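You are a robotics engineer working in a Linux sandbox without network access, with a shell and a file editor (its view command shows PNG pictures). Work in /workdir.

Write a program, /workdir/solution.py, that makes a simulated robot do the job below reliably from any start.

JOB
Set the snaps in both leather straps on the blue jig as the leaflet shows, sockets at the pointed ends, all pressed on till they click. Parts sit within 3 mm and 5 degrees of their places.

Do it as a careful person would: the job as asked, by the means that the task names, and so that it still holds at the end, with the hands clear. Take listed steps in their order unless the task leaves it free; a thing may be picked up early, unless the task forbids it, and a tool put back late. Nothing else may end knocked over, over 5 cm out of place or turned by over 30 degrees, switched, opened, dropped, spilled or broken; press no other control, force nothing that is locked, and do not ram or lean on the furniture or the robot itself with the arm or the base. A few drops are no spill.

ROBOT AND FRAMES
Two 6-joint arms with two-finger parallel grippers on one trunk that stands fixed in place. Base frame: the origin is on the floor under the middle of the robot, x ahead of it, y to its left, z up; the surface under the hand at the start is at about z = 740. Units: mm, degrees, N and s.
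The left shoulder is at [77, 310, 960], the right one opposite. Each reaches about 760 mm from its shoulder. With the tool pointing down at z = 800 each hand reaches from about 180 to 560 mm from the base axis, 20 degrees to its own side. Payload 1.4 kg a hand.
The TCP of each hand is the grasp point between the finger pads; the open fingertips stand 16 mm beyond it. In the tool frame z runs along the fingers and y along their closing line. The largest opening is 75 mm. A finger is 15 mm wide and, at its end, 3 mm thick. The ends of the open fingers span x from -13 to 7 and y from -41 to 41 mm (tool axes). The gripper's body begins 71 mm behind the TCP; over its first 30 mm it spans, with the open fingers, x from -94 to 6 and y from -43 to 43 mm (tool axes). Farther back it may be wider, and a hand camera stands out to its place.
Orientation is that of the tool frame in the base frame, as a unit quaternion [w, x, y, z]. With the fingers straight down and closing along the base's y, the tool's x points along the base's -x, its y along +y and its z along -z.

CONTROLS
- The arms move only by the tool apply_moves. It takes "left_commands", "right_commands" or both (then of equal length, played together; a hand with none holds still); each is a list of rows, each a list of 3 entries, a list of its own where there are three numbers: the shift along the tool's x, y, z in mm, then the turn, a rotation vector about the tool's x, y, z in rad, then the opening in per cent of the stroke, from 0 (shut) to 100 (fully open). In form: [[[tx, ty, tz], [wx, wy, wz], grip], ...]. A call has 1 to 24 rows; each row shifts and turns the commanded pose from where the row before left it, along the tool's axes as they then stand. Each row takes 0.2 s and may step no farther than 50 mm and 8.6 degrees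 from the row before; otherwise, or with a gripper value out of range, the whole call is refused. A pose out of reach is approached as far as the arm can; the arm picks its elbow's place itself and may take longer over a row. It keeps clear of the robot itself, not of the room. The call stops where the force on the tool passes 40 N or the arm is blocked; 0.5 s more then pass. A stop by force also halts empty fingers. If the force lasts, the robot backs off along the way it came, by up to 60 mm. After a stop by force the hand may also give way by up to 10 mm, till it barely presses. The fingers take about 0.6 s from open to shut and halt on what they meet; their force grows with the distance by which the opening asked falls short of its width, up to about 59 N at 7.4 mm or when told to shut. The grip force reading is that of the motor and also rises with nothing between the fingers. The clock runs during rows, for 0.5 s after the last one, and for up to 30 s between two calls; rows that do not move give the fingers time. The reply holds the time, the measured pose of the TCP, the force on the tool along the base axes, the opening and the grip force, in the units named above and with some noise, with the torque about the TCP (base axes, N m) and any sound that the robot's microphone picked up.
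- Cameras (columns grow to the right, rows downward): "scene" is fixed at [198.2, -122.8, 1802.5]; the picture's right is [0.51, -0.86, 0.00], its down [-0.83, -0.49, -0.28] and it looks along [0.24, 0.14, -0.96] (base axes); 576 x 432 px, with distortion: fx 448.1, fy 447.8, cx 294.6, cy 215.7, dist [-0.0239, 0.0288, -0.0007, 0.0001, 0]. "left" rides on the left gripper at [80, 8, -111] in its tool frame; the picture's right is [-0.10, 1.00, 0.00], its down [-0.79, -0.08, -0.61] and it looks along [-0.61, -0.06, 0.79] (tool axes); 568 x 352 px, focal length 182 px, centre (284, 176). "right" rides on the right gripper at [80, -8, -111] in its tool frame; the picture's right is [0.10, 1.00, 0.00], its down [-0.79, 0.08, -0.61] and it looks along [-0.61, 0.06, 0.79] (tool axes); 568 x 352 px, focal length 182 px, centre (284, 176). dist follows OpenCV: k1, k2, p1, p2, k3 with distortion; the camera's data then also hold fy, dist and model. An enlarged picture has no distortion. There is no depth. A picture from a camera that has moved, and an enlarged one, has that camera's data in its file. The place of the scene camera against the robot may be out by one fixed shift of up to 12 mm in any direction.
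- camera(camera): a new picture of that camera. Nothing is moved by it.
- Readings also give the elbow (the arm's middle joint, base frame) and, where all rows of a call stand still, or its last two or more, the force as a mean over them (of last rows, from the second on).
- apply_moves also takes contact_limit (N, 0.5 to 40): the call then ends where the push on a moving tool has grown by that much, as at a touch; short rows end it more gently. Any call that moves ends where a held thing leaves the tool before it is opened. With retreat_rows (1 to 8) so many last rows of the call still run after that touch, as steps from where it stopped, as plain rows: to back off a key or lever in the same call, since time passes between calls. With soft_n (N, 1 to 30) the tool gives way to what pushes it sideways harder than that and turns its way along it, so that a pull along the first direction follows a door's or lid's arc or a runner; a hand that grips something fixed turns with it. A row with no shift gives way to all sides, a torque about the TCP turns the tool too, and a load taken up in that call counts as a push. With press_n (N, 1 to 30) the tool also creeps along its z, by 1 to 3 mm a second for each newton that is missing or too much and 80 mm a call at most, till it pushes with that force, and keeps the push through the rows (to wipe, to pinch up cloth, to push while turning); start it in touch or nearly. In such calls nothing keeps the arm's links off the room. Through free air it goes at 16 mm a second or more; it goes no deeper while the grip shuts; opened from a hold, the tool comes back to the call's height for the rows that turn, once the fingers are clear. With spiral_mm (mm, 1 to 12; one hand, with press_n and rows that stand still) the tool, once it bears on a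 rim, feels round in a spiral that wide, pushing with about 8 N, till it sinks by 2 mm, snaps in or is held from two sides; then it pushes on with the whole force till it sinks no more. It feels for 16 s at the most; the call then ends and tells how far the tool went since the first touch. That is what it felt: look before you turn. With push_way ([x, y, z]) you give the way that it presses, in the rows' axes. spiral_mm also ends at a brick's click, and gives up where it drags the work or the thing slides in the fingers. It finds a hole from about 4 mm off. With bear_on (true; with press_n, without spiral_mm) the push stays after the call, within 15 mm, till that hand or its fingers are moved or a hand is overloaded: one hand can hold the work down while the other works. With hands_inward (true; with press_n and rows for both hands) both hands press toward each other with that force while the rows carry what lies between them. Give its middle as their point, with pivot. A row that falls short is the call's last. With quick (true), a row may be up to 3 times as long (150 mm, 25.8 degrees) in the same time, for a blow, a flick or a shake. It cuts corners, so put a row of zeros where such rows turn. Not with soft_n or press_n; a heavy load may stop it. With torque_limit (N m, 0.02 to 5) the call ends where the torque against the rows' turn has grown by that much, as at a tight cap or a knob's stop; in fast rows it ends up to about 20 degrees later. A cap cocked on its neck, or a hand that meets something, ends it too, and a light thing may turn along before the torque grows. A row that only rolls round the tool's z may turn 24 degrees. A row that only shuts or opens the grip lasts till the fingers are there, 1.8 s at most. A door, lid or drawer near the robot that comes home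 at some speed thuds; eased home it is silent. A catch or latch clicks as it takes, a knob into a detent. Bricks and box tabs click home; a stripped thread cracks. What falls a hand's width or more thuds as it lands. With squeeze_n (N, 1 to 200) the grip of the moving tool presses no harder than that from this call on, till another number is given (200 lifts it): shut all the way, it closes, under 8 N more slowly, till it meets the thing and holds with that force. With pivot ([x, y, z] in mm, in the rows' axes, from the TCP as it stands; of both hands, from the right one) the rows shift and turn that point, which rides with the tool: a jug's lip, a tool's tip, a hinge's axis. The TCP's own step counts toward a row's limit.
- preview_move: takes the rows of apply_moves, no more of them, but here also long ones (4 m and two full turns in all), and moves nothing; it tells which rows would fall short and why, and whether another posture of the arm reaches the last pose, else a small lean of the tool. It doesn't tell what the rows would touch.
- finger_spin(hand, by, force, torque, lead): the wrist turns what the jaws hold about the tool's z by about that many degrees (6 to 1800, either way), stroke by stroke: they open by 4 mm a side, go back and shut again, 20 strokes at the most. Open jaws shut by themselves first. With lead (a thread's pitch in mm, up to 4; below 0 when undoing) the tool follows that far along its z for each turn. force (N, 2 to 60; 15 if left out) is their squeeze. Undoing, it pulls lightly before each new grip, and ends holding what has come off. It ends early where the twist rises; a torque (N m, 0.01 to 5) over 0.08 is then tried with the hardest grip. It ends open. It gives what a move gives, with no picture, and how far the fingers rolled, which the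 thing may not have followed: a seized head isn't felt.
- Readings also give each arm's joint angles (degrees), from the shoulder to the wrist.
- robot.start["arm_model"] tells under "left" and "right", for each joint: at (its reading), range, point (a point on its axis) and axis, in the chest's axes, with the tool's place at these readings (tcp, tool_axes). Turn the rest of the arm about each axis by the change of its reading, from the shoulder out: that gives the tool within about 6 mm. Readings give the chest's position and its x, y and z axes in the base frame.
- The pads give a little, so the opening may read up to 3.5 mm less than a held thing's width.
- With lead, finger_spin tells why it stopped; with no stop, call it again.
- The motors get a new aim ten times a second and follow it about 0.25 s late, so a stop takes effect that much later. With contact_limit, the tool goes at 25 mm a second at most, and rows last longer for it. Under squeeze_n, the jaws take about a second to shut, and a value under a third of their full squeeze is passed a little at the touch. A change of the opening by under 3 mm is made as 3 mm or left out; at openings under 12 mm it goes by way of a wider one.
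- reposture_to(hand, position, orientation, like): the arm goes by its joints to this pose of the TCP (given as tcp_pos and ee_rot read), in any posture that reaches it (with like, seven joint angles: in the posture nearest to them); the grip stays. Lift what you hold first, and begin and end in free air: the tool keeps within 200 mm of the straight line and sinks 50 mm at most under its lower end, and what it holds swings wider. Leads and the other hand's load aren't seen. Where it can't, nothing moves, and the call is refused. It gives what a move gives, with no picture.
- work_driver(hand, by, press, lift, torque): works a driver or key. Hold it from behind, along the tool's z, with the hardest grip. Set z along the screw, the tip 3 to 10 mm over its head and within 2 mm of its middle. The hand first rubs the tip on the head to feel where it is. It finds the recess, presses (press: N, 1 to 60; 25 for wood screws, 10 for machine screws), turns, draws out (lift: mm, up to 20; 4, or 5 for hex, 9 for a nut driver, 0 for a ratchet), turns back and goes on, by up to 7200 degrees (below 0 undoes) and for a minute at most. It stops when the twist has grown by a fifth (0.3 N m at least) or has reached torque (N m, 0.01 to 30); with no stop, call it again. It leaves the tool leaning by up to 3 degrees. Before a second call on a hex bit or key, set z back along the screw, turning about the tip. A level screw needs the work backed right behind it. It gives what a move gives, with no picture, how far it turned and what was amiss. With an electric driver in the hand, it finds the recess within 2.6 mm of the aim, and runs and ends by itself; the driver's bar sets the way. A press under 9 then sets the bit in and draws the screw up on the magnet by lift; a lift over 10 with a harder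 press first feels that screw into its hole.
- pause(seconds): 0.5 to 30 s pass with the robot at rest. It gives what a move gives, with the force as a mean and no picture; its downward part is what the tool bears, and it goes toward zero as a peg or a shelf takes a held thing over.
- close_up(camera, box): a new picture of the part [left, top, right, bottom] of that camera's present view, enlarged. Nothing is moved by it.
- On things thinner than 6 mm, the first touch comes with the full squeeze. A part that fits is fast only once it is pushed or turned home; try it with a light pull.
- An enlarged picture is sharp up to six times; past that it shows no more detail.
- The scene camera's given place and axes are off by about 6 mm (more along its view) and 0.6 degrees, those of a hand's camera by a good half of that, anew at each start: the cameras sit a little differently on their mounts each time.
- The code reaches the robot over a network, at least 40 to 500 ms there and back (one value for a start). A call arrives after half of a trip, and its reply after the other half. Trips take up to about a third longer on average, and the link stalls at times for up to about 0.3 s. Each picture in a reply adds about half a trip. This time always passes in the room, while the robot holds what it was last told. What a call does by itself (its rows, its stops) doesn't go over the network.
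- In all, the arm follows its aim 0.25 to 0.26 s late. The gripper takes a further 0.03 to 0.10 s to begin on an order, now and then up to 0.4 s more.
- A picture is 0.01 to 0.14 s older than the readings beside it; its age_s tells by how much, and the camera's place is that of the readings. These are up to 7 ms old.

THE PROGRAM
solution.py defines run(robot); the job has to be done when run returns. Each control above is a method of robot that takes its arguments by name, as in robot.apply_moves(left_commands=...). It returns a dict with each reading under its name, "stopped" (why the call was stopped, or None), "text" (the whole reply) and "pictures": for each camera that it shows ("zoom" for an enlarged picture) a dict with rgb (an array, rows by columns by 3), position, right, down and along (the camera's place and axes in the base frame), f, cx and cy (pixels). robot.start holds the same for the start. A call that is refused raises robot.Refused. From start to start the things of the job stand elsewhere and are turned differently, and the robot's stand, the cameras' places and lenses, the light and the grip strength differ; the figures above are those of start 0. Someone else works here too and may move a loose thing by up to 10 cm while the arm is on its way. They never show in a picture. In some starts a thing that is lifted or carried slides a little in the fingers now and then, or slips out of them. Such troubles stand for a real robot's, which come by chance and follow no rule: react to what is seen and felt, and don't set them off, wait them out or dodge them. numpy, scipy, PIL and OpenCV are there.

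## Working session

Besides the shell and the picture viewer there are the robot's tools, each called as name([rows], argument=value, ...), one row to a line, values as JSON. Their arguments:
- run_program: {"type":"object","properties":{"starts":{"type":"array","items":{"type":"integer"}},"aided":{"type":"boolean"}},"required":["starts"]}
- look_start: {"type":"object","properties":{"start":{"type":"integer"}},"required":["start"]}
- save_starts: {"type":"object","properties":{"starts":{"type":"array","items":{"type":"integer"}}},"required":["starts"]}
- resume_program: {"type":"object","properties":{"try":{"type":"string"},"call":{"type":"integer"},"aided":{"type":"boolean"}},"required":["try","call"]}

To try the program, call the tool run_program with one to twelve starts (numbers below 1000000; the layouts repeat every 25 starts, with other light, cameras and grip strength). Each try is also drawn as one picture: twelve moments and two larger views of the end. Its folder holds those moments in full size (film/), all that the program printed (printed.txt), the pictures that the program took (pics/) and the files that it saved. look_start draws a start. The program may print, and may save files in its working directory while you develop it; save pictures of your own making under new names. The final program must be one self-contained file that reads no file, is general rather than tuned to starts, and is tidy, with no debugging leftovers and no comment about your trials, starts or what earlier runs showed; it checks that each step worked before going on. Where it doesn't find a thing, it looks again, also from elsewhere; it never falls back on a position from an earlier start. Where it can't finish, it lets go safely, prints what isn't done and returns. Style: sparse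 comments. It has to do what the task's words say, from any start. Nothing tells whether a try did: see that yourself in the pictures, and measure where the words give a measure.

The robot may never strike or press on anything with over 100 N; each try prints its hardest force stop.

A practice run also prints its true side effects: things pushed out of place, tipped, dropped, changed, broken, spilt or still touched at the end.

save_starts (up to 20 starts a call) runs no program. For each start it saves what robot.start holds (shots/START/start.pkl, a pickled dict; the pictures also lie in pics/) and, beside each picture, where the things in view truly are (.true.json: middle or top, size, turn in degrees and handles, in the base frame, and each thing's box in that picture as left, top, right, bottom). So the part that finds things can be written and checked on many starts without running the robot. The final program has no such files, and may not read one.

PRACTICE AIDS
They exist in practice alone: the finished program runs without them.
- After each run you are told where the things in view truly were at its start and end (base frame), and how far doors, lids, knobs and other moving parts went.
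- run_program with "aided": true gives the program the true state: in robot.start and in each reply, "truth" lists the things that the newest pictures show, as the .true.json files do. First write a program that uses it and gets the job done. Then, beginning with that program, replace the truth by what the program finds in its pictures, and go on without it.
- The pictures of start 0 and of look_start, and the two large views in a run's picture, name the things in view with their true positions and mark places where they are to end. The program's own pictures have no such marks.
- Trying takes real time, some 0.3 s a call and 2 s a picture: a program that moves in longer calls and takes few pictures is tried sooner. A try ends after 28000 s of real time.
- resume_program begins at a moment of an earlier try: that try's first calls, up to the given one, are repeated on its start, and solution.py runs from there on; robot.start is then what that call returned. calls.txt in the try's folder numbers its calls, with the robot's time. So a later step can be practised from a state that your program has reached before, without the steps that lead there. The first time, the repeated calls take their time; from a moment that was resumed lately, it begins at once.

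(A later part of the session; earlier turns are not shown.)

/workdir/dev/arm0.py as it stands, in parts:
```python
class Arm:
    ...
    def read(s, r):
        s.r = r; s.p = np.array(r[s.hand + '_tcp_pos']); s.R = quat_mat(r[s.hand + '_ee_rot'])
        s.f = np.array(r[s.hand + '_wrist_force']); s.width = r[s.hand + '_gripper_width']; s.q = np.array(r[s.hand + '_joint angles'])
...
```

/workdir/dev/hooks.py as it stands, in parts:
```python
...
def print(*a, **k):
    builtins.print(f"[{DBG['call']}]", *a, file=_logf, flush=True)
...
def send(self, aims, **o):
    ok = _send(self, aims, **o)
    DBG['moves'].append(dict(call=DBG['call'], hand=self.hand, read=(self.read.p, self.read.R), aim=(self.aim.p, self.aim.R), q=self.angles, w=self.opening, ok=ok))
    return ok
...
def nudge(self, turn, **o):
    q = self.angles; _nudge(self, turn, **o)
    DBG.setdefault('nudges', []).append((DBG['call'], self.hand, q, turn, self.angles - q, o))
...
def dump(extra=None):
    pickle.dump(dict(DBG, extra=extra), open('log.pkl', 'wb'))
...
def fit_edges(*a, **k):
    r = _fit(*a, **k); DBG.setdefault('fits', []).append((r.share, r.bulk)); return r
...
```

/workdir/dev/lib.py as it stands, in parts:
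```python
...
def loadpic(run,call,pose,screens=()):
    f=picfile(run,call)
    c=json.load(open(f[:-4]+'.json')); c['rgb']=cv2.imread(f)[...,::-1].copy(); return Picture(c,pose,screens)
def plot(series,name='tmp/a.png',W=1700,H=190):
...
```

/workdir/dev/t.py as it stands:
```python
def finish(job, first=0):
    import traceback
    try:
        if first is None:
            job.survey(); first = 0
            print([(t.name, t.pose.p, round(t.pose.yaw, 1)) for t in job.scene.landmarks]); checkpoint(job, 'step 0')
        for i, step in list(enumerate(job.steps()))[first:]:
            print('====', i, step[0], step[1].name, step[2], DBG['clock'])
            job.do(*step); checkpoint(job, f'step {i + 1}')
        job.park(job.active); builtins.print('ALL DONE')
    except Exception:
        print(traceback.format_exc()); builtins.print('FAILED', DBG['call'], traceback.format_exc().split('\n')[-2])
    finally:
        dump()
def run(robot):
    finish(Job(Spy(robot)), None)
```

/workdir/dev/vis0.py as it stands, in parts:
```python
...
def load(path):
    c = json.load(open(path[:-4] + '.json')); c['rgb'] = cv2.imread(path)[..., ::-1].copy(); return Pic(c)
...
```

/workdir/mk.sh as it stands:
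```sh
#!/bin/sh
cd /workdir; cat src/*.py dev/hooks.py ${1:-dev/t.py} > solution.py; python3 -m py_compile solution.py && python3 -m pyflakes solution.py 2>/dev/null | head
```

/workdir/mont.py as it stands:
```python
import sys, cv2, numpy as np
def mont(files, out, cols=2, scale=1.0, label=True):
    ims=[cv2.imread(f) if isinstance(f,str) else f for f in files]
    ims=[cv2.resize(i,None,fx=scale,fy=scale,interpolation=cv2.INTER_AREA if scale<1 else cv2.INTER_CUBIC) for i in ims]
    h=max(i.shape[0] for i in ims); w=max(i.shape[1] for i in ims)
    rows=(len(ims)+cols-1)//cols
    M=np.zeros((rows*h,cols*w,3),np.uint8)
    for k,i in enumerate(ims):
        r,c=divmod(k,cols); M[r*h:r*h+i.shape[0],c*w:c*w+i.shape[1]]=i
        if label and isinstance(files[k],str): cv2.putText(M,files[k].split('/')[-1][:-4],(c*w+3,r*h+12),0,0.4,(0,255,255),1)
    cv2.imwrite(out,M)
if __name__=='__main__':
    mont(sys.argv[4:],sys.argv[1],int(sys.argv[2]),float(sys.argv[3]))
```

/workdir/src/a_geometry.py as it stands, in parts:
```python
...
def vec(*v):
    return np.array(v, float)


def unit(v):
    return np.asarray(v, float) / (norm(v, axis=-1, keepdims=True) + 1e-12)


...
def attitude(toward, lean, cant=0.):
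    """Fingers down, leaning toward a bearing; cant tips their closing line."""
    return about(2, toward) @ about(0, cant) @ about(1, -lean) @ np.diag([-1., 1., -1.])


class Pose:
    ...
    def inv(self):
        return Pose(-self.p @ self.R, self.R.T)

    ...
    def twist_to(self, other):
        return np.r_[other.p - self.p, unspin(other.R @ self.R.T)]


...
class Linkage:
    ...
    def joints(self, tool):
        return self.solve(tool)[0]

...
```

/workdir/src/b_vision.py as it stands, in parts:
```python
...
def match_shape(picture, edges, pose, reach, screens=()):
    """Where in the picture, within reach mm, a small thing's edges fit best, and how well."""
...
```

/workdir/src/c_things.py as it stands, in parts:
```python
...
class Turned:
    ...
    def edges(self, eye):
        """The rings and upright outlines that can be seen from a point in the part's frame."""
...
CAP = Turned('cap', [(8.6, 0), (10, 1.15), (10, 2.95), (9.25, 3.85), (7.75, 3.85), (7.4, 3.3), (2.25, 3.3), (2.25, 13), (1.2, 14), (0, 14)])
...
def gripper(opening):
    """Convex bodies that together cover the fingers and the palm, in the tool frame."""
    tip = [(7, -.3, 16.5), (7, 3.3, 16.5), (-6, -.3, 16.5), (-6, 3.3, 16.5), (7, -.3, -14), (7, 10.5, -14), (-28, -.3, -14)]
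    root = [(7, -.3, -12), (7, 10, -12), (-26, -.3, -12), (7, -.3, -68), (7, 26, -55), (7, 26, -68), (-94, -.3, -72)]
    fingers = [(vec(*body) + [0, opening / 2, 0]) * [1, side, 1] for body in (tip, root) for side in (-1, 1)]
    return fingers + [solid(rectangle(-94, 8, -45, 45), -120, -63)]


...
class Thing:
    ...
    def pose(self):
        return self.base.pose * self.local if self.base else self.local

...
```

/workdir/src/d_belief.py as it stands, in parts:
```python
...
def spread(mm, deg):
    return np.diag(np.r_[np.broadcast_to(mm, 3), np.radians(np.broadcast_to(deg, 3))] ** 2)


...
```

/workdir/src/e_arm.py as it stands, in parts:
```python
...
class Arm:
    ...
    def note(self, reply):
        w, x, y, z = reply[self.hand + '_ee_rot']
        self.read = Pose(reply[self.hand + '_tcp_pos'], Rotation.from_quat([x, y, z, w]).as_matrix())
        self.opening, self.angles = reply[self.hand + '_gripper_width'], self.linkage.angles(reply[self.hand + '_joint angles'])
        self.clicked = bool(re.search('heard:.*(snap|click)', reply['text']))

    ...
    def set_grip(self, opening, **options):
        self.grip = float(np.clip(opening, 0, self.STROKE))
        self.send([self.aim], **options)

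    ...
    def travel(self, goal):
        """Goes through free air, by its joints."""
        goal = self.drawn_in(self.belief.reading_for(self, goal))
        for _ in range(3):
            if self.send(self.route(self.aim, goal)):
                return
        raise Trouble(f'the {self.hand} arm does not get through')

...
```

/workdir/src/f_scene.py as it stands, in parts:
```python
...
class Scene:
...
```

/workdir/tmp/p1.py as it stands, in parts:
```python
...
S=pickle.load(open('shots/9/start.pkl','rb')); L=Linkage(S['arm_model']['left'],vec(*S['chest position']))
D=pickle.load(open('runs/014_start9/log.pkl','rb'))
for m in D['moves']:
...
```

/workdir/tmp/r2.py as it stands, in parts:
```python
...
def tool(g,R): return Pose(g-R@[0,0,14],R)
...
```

View /workdir/tmp/a.png

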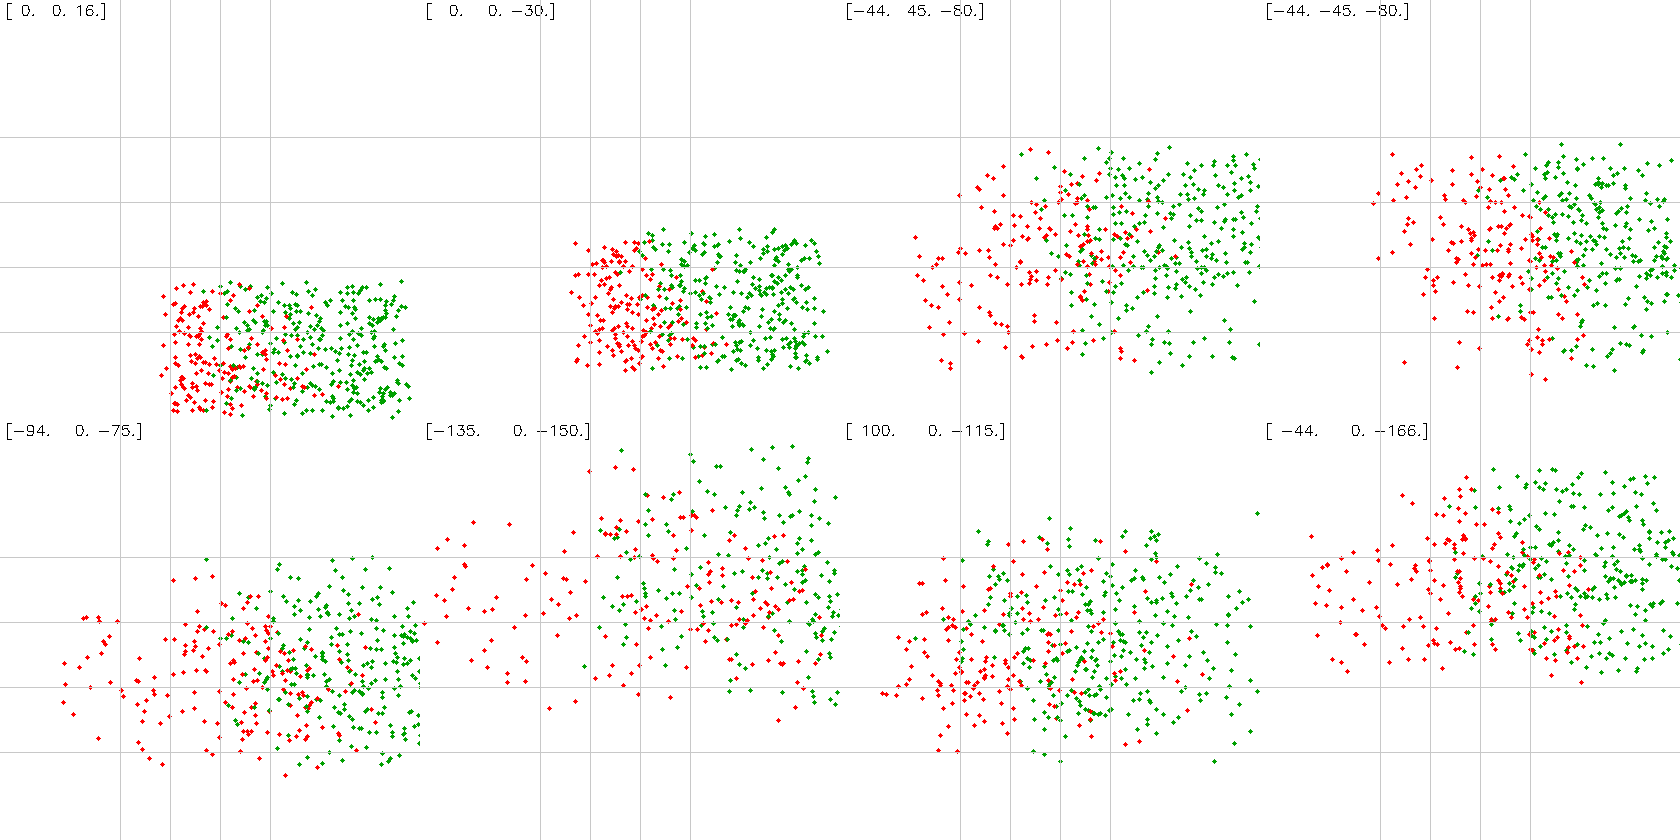

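```bash
cd /workdir && cat > dev/t2.py <<'E'
def run(robot):
    scene = Scene(robot); arm = scene.arms[1]; rng = np.random.default_rng(1); out = []; L = arm.linkage
    scene.arms[0].travel(Pose((250, 380, 880), attitude(20, 0)))
    q0 = vec(10, 62, 35, 0, 0, 0); q0[3] = 160 - 97
    arm.travel(L.pose(q0)); print(arm.read.p); arm.set_grip(10)
    def at_rest():
        s = robot.camera(camera='right'); shot = s['pictures']['right']
        if not out: print(s.keys(), s['text'])
        return Pose(shot['position'], Rotation.from_matrix(np.c_[shot['right'], shot['down'], shot['along']]).as_matrix()) * arm.mount.inv
    before = at_rest()
    for i in range(140):
        mode = i % 7; start = L.joints(before); turn = np.zeros(6); turn[1] = .6 * (1 if start[1] < 62 else -1)
        if i % 14 == 0: arm.nudge(q0 - start); arm.nudge(q0 - arm.joints); before = at_rest(); start = L.joints(before)
        lead = start + turn + np.sign(turn) * arm.FRICTION; end = start + turn
        if mode == 0: qs = [lead] * 3 + [end]
        if mode == 1: qs = [lead] * 3 + [end] * 4
        if mode == 2: qs = [lead] * 3 + [end]
        if mode == 3: qs = [start] * 4; turn *= 0
        if mode == 4: qs = [lead] * 2 + [end]
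        if mode == 5: qs = [start + (lead - start) * k / 6 for k in range(1, 7)] + [lead] + [lead + (end - lead) * k / 4 for k in range(1, 5)]
        if mode == 6: qs = [lead]
        arm.send([L.pose(q) for q in qs])
        if mode == 2: arm.note(robot.pause(seconds=.5))
        after = at_rest()
        out.append((mode, start, turn, L.joints(after) - start - turn, after.p - arm.read.p)); before = after
    pickle.dump(out, open('probe.pkl', 'wb'))
E
./mk.sh dev/t2.py
```

```text
(no output)
```

run_program(starts=[0])

```text
start 0: the program ran to its end; ended at 414 s after 334 calls; force stops 0; side effects: none; picture: runs/021_start0/film.png
truly, at the start (base frame, mm): snap jig middle [451.0, 12.0, 751.0], turned 4.0 degrees; brass snap cap middle [427.0, 279.0, 767.0], turned -66.0 degrees; brass snap cap middle [448.0, 233.0, 767.0], turned -66.0 degrees; brass snap cap middle [468.0, 187.0, 767.0], turned -66.0 degrees; brass snap cap middle [488.0, 142.0, 767.0], turned -66.0 degrees; brown leather strap middle [633.0, 13.0, 756.0], turned -83.0 degrees; nickel snap cap middle [582.0, -287.0, 767.0], turned -117.0 degrees; nickel snap cap middle [559.0, -331.0, 767.0], turned -117.0 degrees; nickel snap cap middle [536.0, -376.0, 767.0], turned -117.0 degrees; nickel snap cap middle [512.0, -420.0, 767.0], turned -117.0 degrees; black leather strap middle [697.0, 21.0, 756.0], turned -83.0 degrees; brass snap socket middle [515.0, 208.0, 763.0], turned -66.0 degrees; brass snap socket middle [475.0, 300.0, 763.0], turned -66.0 degrees; brass snap stud middle [536.0, 163.0, 764.0], turned -66.0 degrees; brass snap stud middle [495.0, 254.0, 764.0], turned -66.0 degrees; nickel snap socket middle [582.0, -400.0, 763.0], turned -117.0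 degrees
truly, at the end (base frame, mm): snap jig middle [451.0, 12.0, 751.0], turned 4.0 degrees; brass snap cap middle [427.0, 279.0, 767.0], turned -66.0 degrees; brass snap cap middle [448.0, 233.0, 767.0], turned -66.0 degrees; brass snap cap middle [468.0, 187.0, 767.0], turned -66.0 degrees; brass snap cap middle [488.0, 142.0, 767.0], turned -66.0 degrees; brown leather strap middle [633.0, 13.0, 756.0], turned -83.0 degrees; nickel snap cap middle [582.0, -287.0, 767.0], turned -117.0 degrees; nickel snap cap middle [559.0, -331.0, 767.0], turned -117.0 degrees; nickel snap cap middle [536.0, -376.0, 767.0], turned -117.0 degrees; nickel snap cap middle [512.0, -420.0, 767.0], turned -117.0 degrees; black leather strap middle [697.0, 21.0, 756.0], turned -83.0 degrees; brass snap socket middle [515.0, 208.0, 763.0], turned -66.0 degrees; brass snap socket middle [475.0, 300.0, 763.0], turned -66.0 degrees; brass snap stud middle [536.0, 163.0, 764.0], turned -66.0 degrees; brass snap stud middle [495.0, 254.0, 764.0], turned -66.0 degrees; nickel snap socket middle [582.0, -400.0, 763.0], turned -117.0 degrees
```

```bash
cd /workdir && head -c 1500 runs/021_start0/log.txt; cat > /tmp/v.py <<'E'
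import sys; sys.path.insert(0,'/workdir/dev')
from lib import *
P=pickle.load(open('runs/021_start0/probe.pkl','rb'))
for m in range(7):
    R=[p for p in P if p[0]==m]; e=np.array([p[3] for p in R]); d=np.array([p[4] for p in R]); s=np.array([np.sign(p[2][1]) for p in R])
    print(m,'joint err sd',e.std(0),'along',(e*s[:,None]).mean(0),'after-reply',d.std(0),(d*s[:,None]).mean(0))
E
python3 /tmp/v.py
```

```text
[0] [ 593.2 -202.7  817.4]
[0] dict_keys(['stopped', 'text', 'taken', 'pictures']) taken
[0] dict_keys(['stopped', 'text', 'taken', 'pictures']) taken
[0] dict_keys(['stopped', 'text', 'taken', 'pictures']) taken
0 joint err sd [0.06 0.31 0.39 0.4  0.04 0.03] along [-0.01 -0.22 -0.14  0.17 -0.    0.01] after-reply [0.18 0.57 0.25] [ 0.01 -0.01 -0.08]
1 joint err sd [0.04 0.41 0.34 0.23 0.03 0.03] along [-0.01 -0.34  0.21 -0.09 -0.   -0.  ] after-reply [0.17 0.15 0.16] [-0.05 -0.01 -0.07]
2 joint err sd [0.04 0.36 0.44 0.3  0.03 0.02] along [ 0.01 -0.31  0.15 -0.07 -0.01  0.01] after-reply [0.1  0.19 0.12] [-0.02  0.09 -0.11]
3 joint err sd [0.03 0.1  0.27 0.21 0.02 0.01] along [0. 0. 0. 0. 0. 0.] after-reply [0.11 0.15 0.13] [0. 0. 0.]
4 joint err sd [0.03 0.39 0.34 0.28 0.04 0.02] along [ 0.01 -0.33 -0.08 -0.01 -0.01 -0.  ] after-reply [0.3  0.46 0.31] [ 0.03  0.05 -0.1 ]
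5 joint err sd [0.05 0.2  0.31 0.23 0.03 0.02] along [ 0.02 -0.06 -0.07  0.14  0.    0.01] after-reply [0.19 0.31 0.21] [-0.12  0.07 -0.02]
6 joint err sd [0.04 0.4  0.39 0.33 0.03 0.02] along [ 0.   -0.15  0.04 -0.11  0.    0.  ] after-reply [0.3  0.61 0.7 ] [-0.14 -0.32 -0.46]
```

```bash
cd /workdir && cat > /tmp/v.py <<'E'
import sys; sys.path.insert(0,'/workdir/dev')
from lib import *
P=pickle.load(open('runs/021_start0/probe.pkl','rb'))
e=np.array([p[3] for p in P]); i=np.arange(len(P)); m=np.array([p[0] for p in P]); s=np.array([np.sign(p[2][1]) for p in P])
plot([('j%d'%j,[(i,e[:,j]),(i[m==3],e[m==3,j],1),(i[s>0],e[s>0,j],1)]) for j in range(4)],H=200)
E
python3 /tmp/v.py
```

```text
(no output)
```

View /workdir/tmp/a.png

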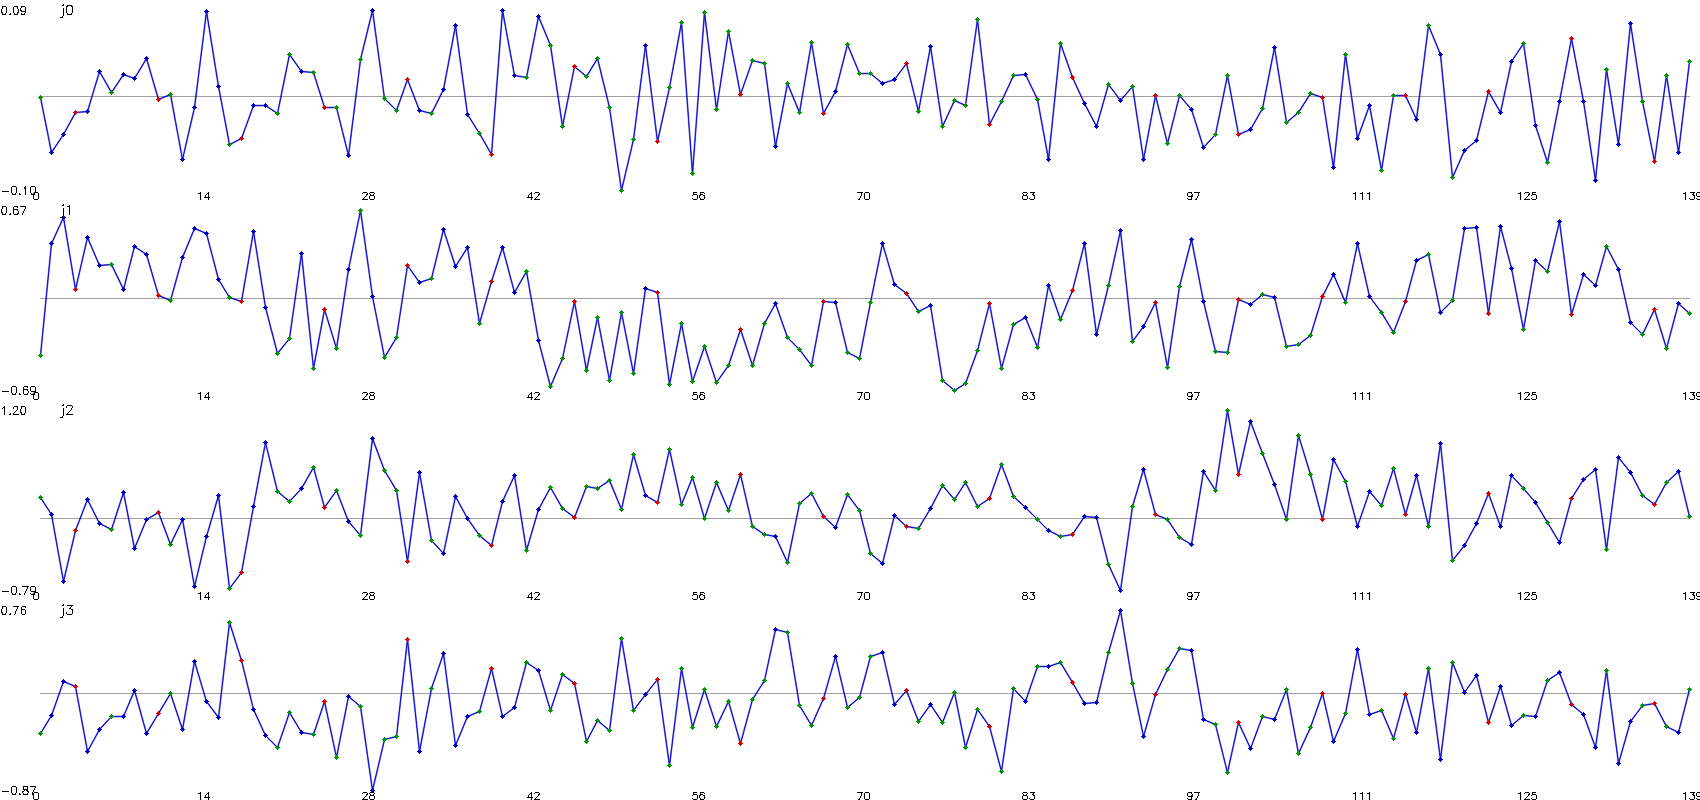

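```bash
cd /workdir && cat > /tmp/v.py <<'E'
import sys; sys.path.insert(0,'/workdir/dev')
from lib import *
ds=np.arange(-9,9.1,1.5)
for s in (9,2,0,3):
    run=f'runs/019_start{s}'; D=pickle.load(open(run+'/log.pkl','rb')); M=D['moves']
    log=open(run+'/log.txt').read()
    seen={int(a):b for a,b in re.findall(r'\[(\d+)\]  SEEN (.*)',log)}
    lies={int(a):b for a,b in re.findall(r'\[(\d+)\]  lies (.*)',log)}
    held={int(a):b for a,b in re.findall(r'\[(\d+)\]  held (.*)',log)}
    for sh in D['shots']:
        c=sh['call']
        if c not in seen and c not in lies and c not in held: continue
        V=[v for v in D['views'] if v['call']<=c][-1]; cam=Pose(*sh['cam']); tool=cam*Pose(*V['mount']).inv
        pic=loadpic(run,c,cam,[tool(b) for b in gripper(V['w'])]); pose=Pose(*sh['pose'])
        ray=unit(pic.ray(sh['uv'])); pose=Pose(cam.p+ray*(pose.p[2]-cam.p[2])/ray[2],pose.R)
        E=CAP.edges(pose.inv(cam.p))
        sc=np.array([match_shape(pic,E,pose+d*ray,.8)[1] for d in ds])
        w=np.maximum(sc-sc.max()*.8,0); d=w@ds/w.sum()
        print(s,c,'SEEN' if c in seen else 'lies' if c in lies else 'held',sh['name'],'dz %.1f'%(d*ray[2]),'max %.2f'%sc.max(),seen.get(c,'')[-20:])
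E
python3 /tmp/v.py
```

```text
9 48 held brass cap dz -0.6 max 0.37 
9 91 SEEN brass cap dz 0.9 max 0.37  [-1.38 -0.25  1.28]
9 95 lies brass cap dz 0.3 max 0.39 
9 108 held brass cap dz -0.6 max 0.34 
9 121 SEEN brass cap dz 0.4 max 0.38  [-0.8   0.07  0.64]
9 125 lies brass cap dz 0.0 max 0.39 
9 141 held brass cap dz -0.8 max 0.38 
9 154 SEEN brass cap dz 0.1 max 0.35  [-0.62  0.19  0.9 ]
9 158 lies brass cap dz 0.3 max 0.38 
9 172 held brass cap dz -1.2 max 0.38 
9 198 SEEN brass cap dz -0.1 max 0.34  [-1.1  -0.01  0.82]
9 202 lies brass cap dz -0.1 max 0.39 
9 216 held nickel cap dz -1.8 max 0.37 
9 297 SEEN nickel cap dz -1.8 max 0.32 ght [0.75 0.12 6.87]
9 319 SEEN nickel cap dz -2.2 max 0.31 ght [2.32 0.22 5.51]
9 334 SEEN nickel cap dz -2.5 max 0.31  [ 0.09 -0.73  5.92]
9 358 SEEN nickel cap dz -2.1 max 0.29 ght [0.85 0.46 5.  ]
9 401 SEEN nickel cap dz -2.3 max 0.28 ght [1.83 0.04 5.58]
9 415 SEEN nickel cap dz -2.0 max 0.29  [-0.97 -0.52  4.8 ]
9 498 SEEN nickel cap dz -2.3 max 0.27 ght [2.47 0.83 7.04]
9 520 SEEN nickel cap dz -2.3 max 0.27  [ 1.48 -0.14  5.03]
2 38 held brass cap dz -0.6 max 0.42 
2 103 SEEN brass cap dz 0.5 max 0.42  [-0.08  0.09 -0.27]
2 107 lies brass cap dz -0.3 max 0.39 
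2 120 held brass cap dz -0.6 max 0.37 
2 136 SEEN brass cap dz 0.4 max 0.42  [-0.52 -0.03  0.35]
2 140 lies brass cap dz -0.5 max 0.37 
2 152 held brass cap dz -0.1 max 0.36 
2 165 SEEN brass cap dz 0.4 max 0.41  [-0.29 -0.13 -0.01]
2 169 lies brass cap dz -0.1 max 0.38 
2 183 held brass cap dz -0.9 max 0.38 
2 204 SEEN brass cap dz -0.1 max 0.41  [-0.37  0.27  0.64]
2 208 lies brass cap dz 0.2 max 0.39 
2 228 held nickel cap dz 0.6 max 0.36 
2 242 SEEN nickel cap dz 0.6 max 0.32  [-0.22  0.36  0.58]
2 246 lies nickel cap dz 0.4 max 0.34 
2 276 held nickel cap dz -1.9 max 0.34 
2 297 SEEN nickel cap dz -1.0 max 0.42  [-0.72 -0.26  3.53]
2 371 SEEN nickel cap dz -0.9 max 0.42 ght [2.11 0.21 5.09]
2 389 SEEN nickel cap dz -1.5 max 0.34  [ 0.64 -0.25  4.36]
2 410 SEEN nickel cap dz 0.1 max 0.24  [-1.99 -0.    1.72]
2 414 lies nickel cap dz 0.7 max 0.32 
2 429 held nickel cap dz -0.9 max 0.36 
2 445 SEEN nickel cap dz 0.5 max 0.33  [-0.34 -0.01  0.83]
2 449 lies nickel cap dz 1.1 max 0.36 
2 464 held nickel cap dz -0.4 max 0.36 
2 509 SEEN nickel cap dz 0.3 max 0.35  [-1.05 -0.23  0.79]
2 513 lies nickel cap dz 1.7 max 0.33 
0 39 held brass cap dz -0.3 max 0.44 
0 52 SEEN brass cap dz 1.8 max 0.41  [-1.85 -0.25  1.01]
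0 56 lies brass cap dz 0.7 max 0.39 
0 70 held brass cap dz -0.9 max 0.42 
0 85 SEEN brass cap dz 1.0 max 0.41  [-0.64  0.38  0.8 ]
0 89 lies brass cap dz 1.1 max 0.41 
0 102 held brass cap dz -1.1 max 0.43 
0 142 SEEN brass cap dz -1.4 max 0.45  [ 1.37 -0.82  4.64]
0 192 SEEN brass cap dz 0.6 max 0.41 eft [0.15 0.4  0.93]
0 196 lies brass cap dz 0.2 max 0.43 
0 208 held brass cap dz -2.5 max 0.36 
0 281 SEEN brass cap dz -1.7 max 0.45 eft [0.97 0.16 4.75]
0 296 SEEN brass cap dz -1.7 max 0.44 eft [1.77 0.14 4.84]
0 334 SEEN brass cap dz -1.4 max 0.41 eft [1.55 0.28 4.72]
0 349 SEEN brass cap dz -1.4 max 0.42 eft [1.75 0.37 4.76]
0 391 SEEN brass cap dz -1.5 max 0.41  [ 1.65 -0.47  4.86]
0 457 SEEN brass cap dz -1.3 max 0.39 eft [1.05 0.23 4.34]
0 482 SEEN brass cap dz -1.5 max 0.38 eft [1.05 0.08 4.28]
3 46 held brass cap dz -0.5 max 0.42 
3 62 SEEN brass cap dz 2.0 max 0.37  [-0.95  0.01  1.06]
3 66 lies brass cap dz 1.6 max 0.41 
3 80 held brass cap dz -0.2 max 0.42 
3 93 SEEN brass cap dz 1.5 max 0.38  [-0.46  0.24  0.61]
3 97 lies brass cap dz 1.0 max 0.40 
3 109 held brass cap dz -0.6 max 0.39 
3 149 SEEN brass cap dz 0.1 max 0.42  [-0.46 -0.15  0.99]
3 153 lies brass cap dz 0.3 max 0.38 
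3 165 held brass cap dz -1.5 max 0.39 
3 192 SEEN brass cap dz -1.0 max 0.45 eft [0.65 0.14 3.84]
3 224 SEEN brass cap dz 0.6 max 0.36  [-0.28  0.37  0.82]
3 228 lies brass cap dz 0.4 max 0.35 
3 248 held nickel cap dz -0.7 max 0.40 
3 266 SEEN nickel cap dz 0.5 max 0.38  [-0.85 -0.46  1.51]
3 270 lies nickel cap dz 1.0 max 0.41 
3 284 held nickel cap dz -0.3 max 0.43 
3 302 SEEN nickel cap dz -0.2 max 0.39  [-0.92 -0.03  1.21]
3 306 lies nickel cap dz 0.8 max 0.38 
3 319 held nickel cap dz -0.7 max 0.43 
3 343 SEEN nickel cap dz 0.3 max 0.37  [-1.13 -0.02  0.91]
3 347 lies nickel cap dz 0.2 max 0.35 
3 361 held nickel cap dz -1.3 max 0.41 
3 413 SEEN nickel cap dz 1.1 max 0.34  [-1.38 -0.07  1.29]
3 417 lies nickel cap dz 1.7 max 0.36 
```

```bash
cd /workdir && cat > /tmp/v.py <<'E'
import sys; sys.path.insert(0,'/workdir/dev')
from lib import *
ds=np.arange(-9,9.1,1.5); R=[]
for s in (9,2,0,3):
    run=f'runs/019_start{s}'; D=pickle.load(open(run+'/log.pkl','rb')); M=D['moves']
    log=open(run+'/log.txt').read()
    seen={int(a):float(b) for a,b in re.findall(r'\[(\d+)\]  SEEN .* (\S+) *\]',log)}
    air={int(a):b for a,b in re.findall(r'\[(\d+)\]  in hand (.*)',log)}
    for sh in D['shots']:
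        c=sh['call']
        if c not in air: continue
        nx=[k for k in sorted(seen) if k>c]
        if not nx: continue
        z=seen[nx[0]]; true=-(z if z<2.8 else z-3.6)
        V=[v for v in D['views'] if v['call']<=c][-1]; cam=Pose(*sh['cam']); tool=cam*Pose(*V['mount']).inv
        pic=loadpic(run,c,cam,[tool(b) for b in gripper(V['w'])]); pose=Pose(*sh['pose'])
        ray=unit(pic.ray(sh['uv'])); pose=Pose(cam.p+ray*(pose.p[2]-cam.p[2])/ray[2],pose.R)
        E=CAP.edges(pose.inv(cam.p))
        sc=np.array([match_shape(pic,E,pose+d*ray,.8)[1] for d in ds])
        w=np.maximum(sc-sc.max()*.8,0); d=w@ds/w.sum()
        doubt=spread(3,3)
        f=fit_edges(pic,E,pose,doubt,slack=.6)
        print(s,c,sh['name'],'contact %.1f size %.1f'%(true,d*ray[2]),'fit %.1f'%(f.pose.p-pose.p)[2],np.degrees(tool.R.T@pose.twist_to(f.pose)[3:]),'%.2f %.2f'%(f.share,f.bulk),'ray %.2f'%ray[2])
        R.append((true,d*ray[2],(f.pose.p-pose.p)[2],ray[2]))
R=np.array(R); print(R.mean(0),R.std(0),(R[:,1]-R[:,0]).std(),(R[:,2]-R[:,0]).std(),np.corrcoef(R.T))
E
python3 /tmp/v.py
```

```text
9 56 brass cap contact -1.3 size -1.2 fit -0.4 [ 0.01 -1.13 -0.01] 0.50 0.90 ray -0.78
9 115 brass cap contact -0.6 size -0.9 fit -0.5 [ 0.04 -1.21 -0.05] 0.50 0.89 ray -0.74
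9 148 brass cap contact -0.9 size -1.0 fit -0.7 [-0.05 -0.43  0.07] 0.50 0.91 ray -0.62
9 182 brass cap contact -0.8 size -1.0 fit -0.9 [ 0.34 -0.39 -0.09] 0.50 0.88 ray -0.57
9 224 nickel cap contact -3.3 size -1.7 fit -1.9 [ 0.16 -0.88 -0.14] 0.50 0.88 ray -0.49
9 273 nickel cap contact -3.3 size -1.7 fit -1.4 [ 0.32 -2.97 -0.18] 0.50 0.91 ray -0.48
9 308 nickel cap contact -1.9 size -1.6 fit -1.4 [ 0.3  -3.19 -0.16] 0.50 0.90 ray -0.48
9 326 nickel cap contact -2.3 size -2.1 fit -1.2 [ 0.37 -4.14 -0.09] 0.50 0.93 ray -0.48
9 342 nickel cap contact -1.4 size -2.1 fit -1.1 [ 0.25 -4.39 -0.15] 0.50 0.89 ray -0.49
9 364 nickel cap contact -2.0 size -2.0 fit -1.0 [ 0.24 -4.9  -0.15] 0.50 0.90 ray -0.49
9 408 nickel cap contact -1.2 size -1.9 fit -1.0 [ 0.4  -5.06 -0.11] 0.50 0.89 ray -0.48
9 425 nickel cap contact -3.4 size -2.1 fit -1.0 [ 0.36 -5.33 -0.24] 0.50 0.92 ray -0.48
9 472 nickel cap contact -3.4 size -2.4 fit -0.9 [ 0.42 -5.82 -0.1 ] 0.50 0.90 ray -0.49
9 508 nickel cap contact -1.4 size -2.3 fit -0.8 [ 0.38 -5.74 -0.2 ] 0.50 0.90 ray -0.48
2 46 brass cap contact 0.3 size -0.8 fit -0.2 [ 0.06 -1.02  0.02] 0.50 0.93 ray -0.77
2 96 brass cap contact 0.3 size -0.9 fit -0.0 [-0.05 -1.31  0.06] 0.50 0.96 ray -0.76
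2 127 brass cap contact -0.3 size -1.2 fit -0.5 [ 0.06 -0.74  0.04] 0.50 0.91 ray -0.77
2 159 brass cap contact 0.0 size -0.6 fit -0.1 [-0.15 -0.81  0.13] 0.50 0.95 ray -0.77
2 190 brass cap contact -0.6 size -1.7 fit -0.5 [ 0.31 -0.75 -0.01] 0.50 0.95 ray -0.77
2 236 nickel cap contact -0.6 size 0.3 fit 0.1 [-0.26 -0.37  0.06] 0.50 0.88 ray -0.50
2 283 nickel cap contact 0.1 size -1.0 fit -1.6 [ 0.31 -0.85 -0.14] 0.50 0.83 ray -0.59
2 303 nickel cap contact -1.5 size -1.2 fit -1.5 [ 0.28 -1.22 -0.16] 0.50 0.85 ray -0.59
2 341 nickel cap contact -1.5 size -1.2 fit -1.5 [ 0.29 -1.24 -0.11] 0.50 0.83 ray -0.60
2 377 nickel cap contact -0.8 size -1.3 fit -1.6 [ 0.31 -1.38 -0.05] 0.50 0.87 ray -0.59
2 396 nickel cap contact -1.7 size -2.3 fit -1.1 [ 0.32 -4.98 -0.03] 0.50 0.79 ray -0.59
2 438 nickel cap contact -0.8 size -0.6 fit -1.0 [ 0.17 -1.18 -0.04] 0.50 0.88 ray -0.75
2 471 nickel cap contact -0.8 size -0.6 fit -0.9 [-0.05 -0.61  0.01] 0.50 0.88 ray -0.78
0 47 brass cap contact -1.0 size -0.7 fit 0.0 [-0.08 -0.15  0.03] 0.50 0.97 ray -0.76
0 78 brass cap contact -0.8 size -1.2 fit -0.5 [-0.3  -0.65  0.  ] 0.50 0.96 ray -0.75
0 109 brass cap contact -1.0 size -1.6 fit -0.8 [-0.04 -1.48  0.08] 0.50 0.91 ray -0.75
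0 148 brass cap contact -0.9 size -1.4 fit -0.8 [-0.16 -1.67  0.01] 0.50 0.91 ray -0.75
0 215 brass cap contact -1.1 size -1.9 fit -1.4 [ 0.14 -0.06 -0.14] 0.50 0.88 ray -0.67
0 263 brass cap contact -1.1 size -2.0 fit -1.5 [ 0.15 -0.49 -0.1 ] 0.50 0.90 ray -0.67
0 290 brass cap contact -1.2 size -1.8 fit -1.3 [ 0.22 -1.01 -0.18] 0.50 0.92 ray -0.66
0 302 brass cap contact -1.1 size -1.7 fit -1.3 [ 0.12 -1.19 -0.06] 0.50 0.89 ray -0.67
0 340 brass cap contact -1.2 size -1.8 fit -1.2 [ 0.25 -1.78 -0.1 ] 0.50 0.88 ray -0.67
0 355 brass cap contact -1.3 size -1.7 fit -1.2 [ 0.1  -1.97 -0.12] 0.50 0.91 ray -0.67
0 402 brass cap contact -0.7 size -1.7 fit -1.2 [ 0.01 -1.94 -0.15] 0.50 0.89 ray -0.67
0 452 brass cap contact -0.7 size -1.6 fit -0.9 [ 0.02 -3.46 -0.1 ] 0.50 0.89 ray -0.66
0 464 brass cap contact -0.7 size -1.6 fit -0.9 [ 0.08 -3.74 -0.08] 0.50 0.88 ray -0.66
3 53 brass cap contact -1.1 size -0.6 fit -0.2 [-0.25 -0.37  0.17] 0.50 0.93 ray -0.77
3 88 brass cap contact -0.6 size -0.9 fit -0.1 [ 0.13 -1.04 -0.09] 0.50 0.96 ray -0.77
3 116 brass cap contact -1.0 size -1.2 fit -0.5 [-0.53 -1.24  0.19] 0.50 0.96 ray -0.76
3 173 brass cap contact -0.2 size -1.5 fit -0.9 [-0.12 -0.13  0.02] 0.50 0.90 ray -0.66
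3 199 brass cap contact -0.8 size -1.3 fit -0.8 [-0.07 -0.95  0.05] 0.50 0.91 ray -0.66
3 256 nickel cap contact -1.5 size -0.5 fit -0.4 [-0.36 -1.46  0.14] 0.50 0.85 ray -0.77
3 291 nickel cap contact -1.2 size -0.6 fit -0.3 [ 0.14 -1.03  0.09] 0.50 0.92 ray -0.78
3 326 nickel cap contact -0.9 size -0.6 fit -0.6 [ 0.01 -1.19 -0.04] 0.50 0.88 ray -0.78
3 369 nickel cap contact -1.3 size -0.7 fit -0.7 [-0.09 -0.96  0.06] 0.50 0.87 ray -0.78
3 392 nickel cap contact -1.3 size -0.8 fit -0.8 [ 0.27 -1.8  -0.07] 0.50 0.88 ray -0.78
[-1.17 -1.33 -0.86 -0.66] [0.82 0.57 0.47 0.11] 0.7265346426396041 0.7411333944766785 [[ 1.    0.51  0.45 -0.61]
 [ 0.51  1.    0.59 -0.56]
 [ 0.45  0.59  1.   -0.54]
 [-0.61 -0.56 -0.54  1.  ]]
```

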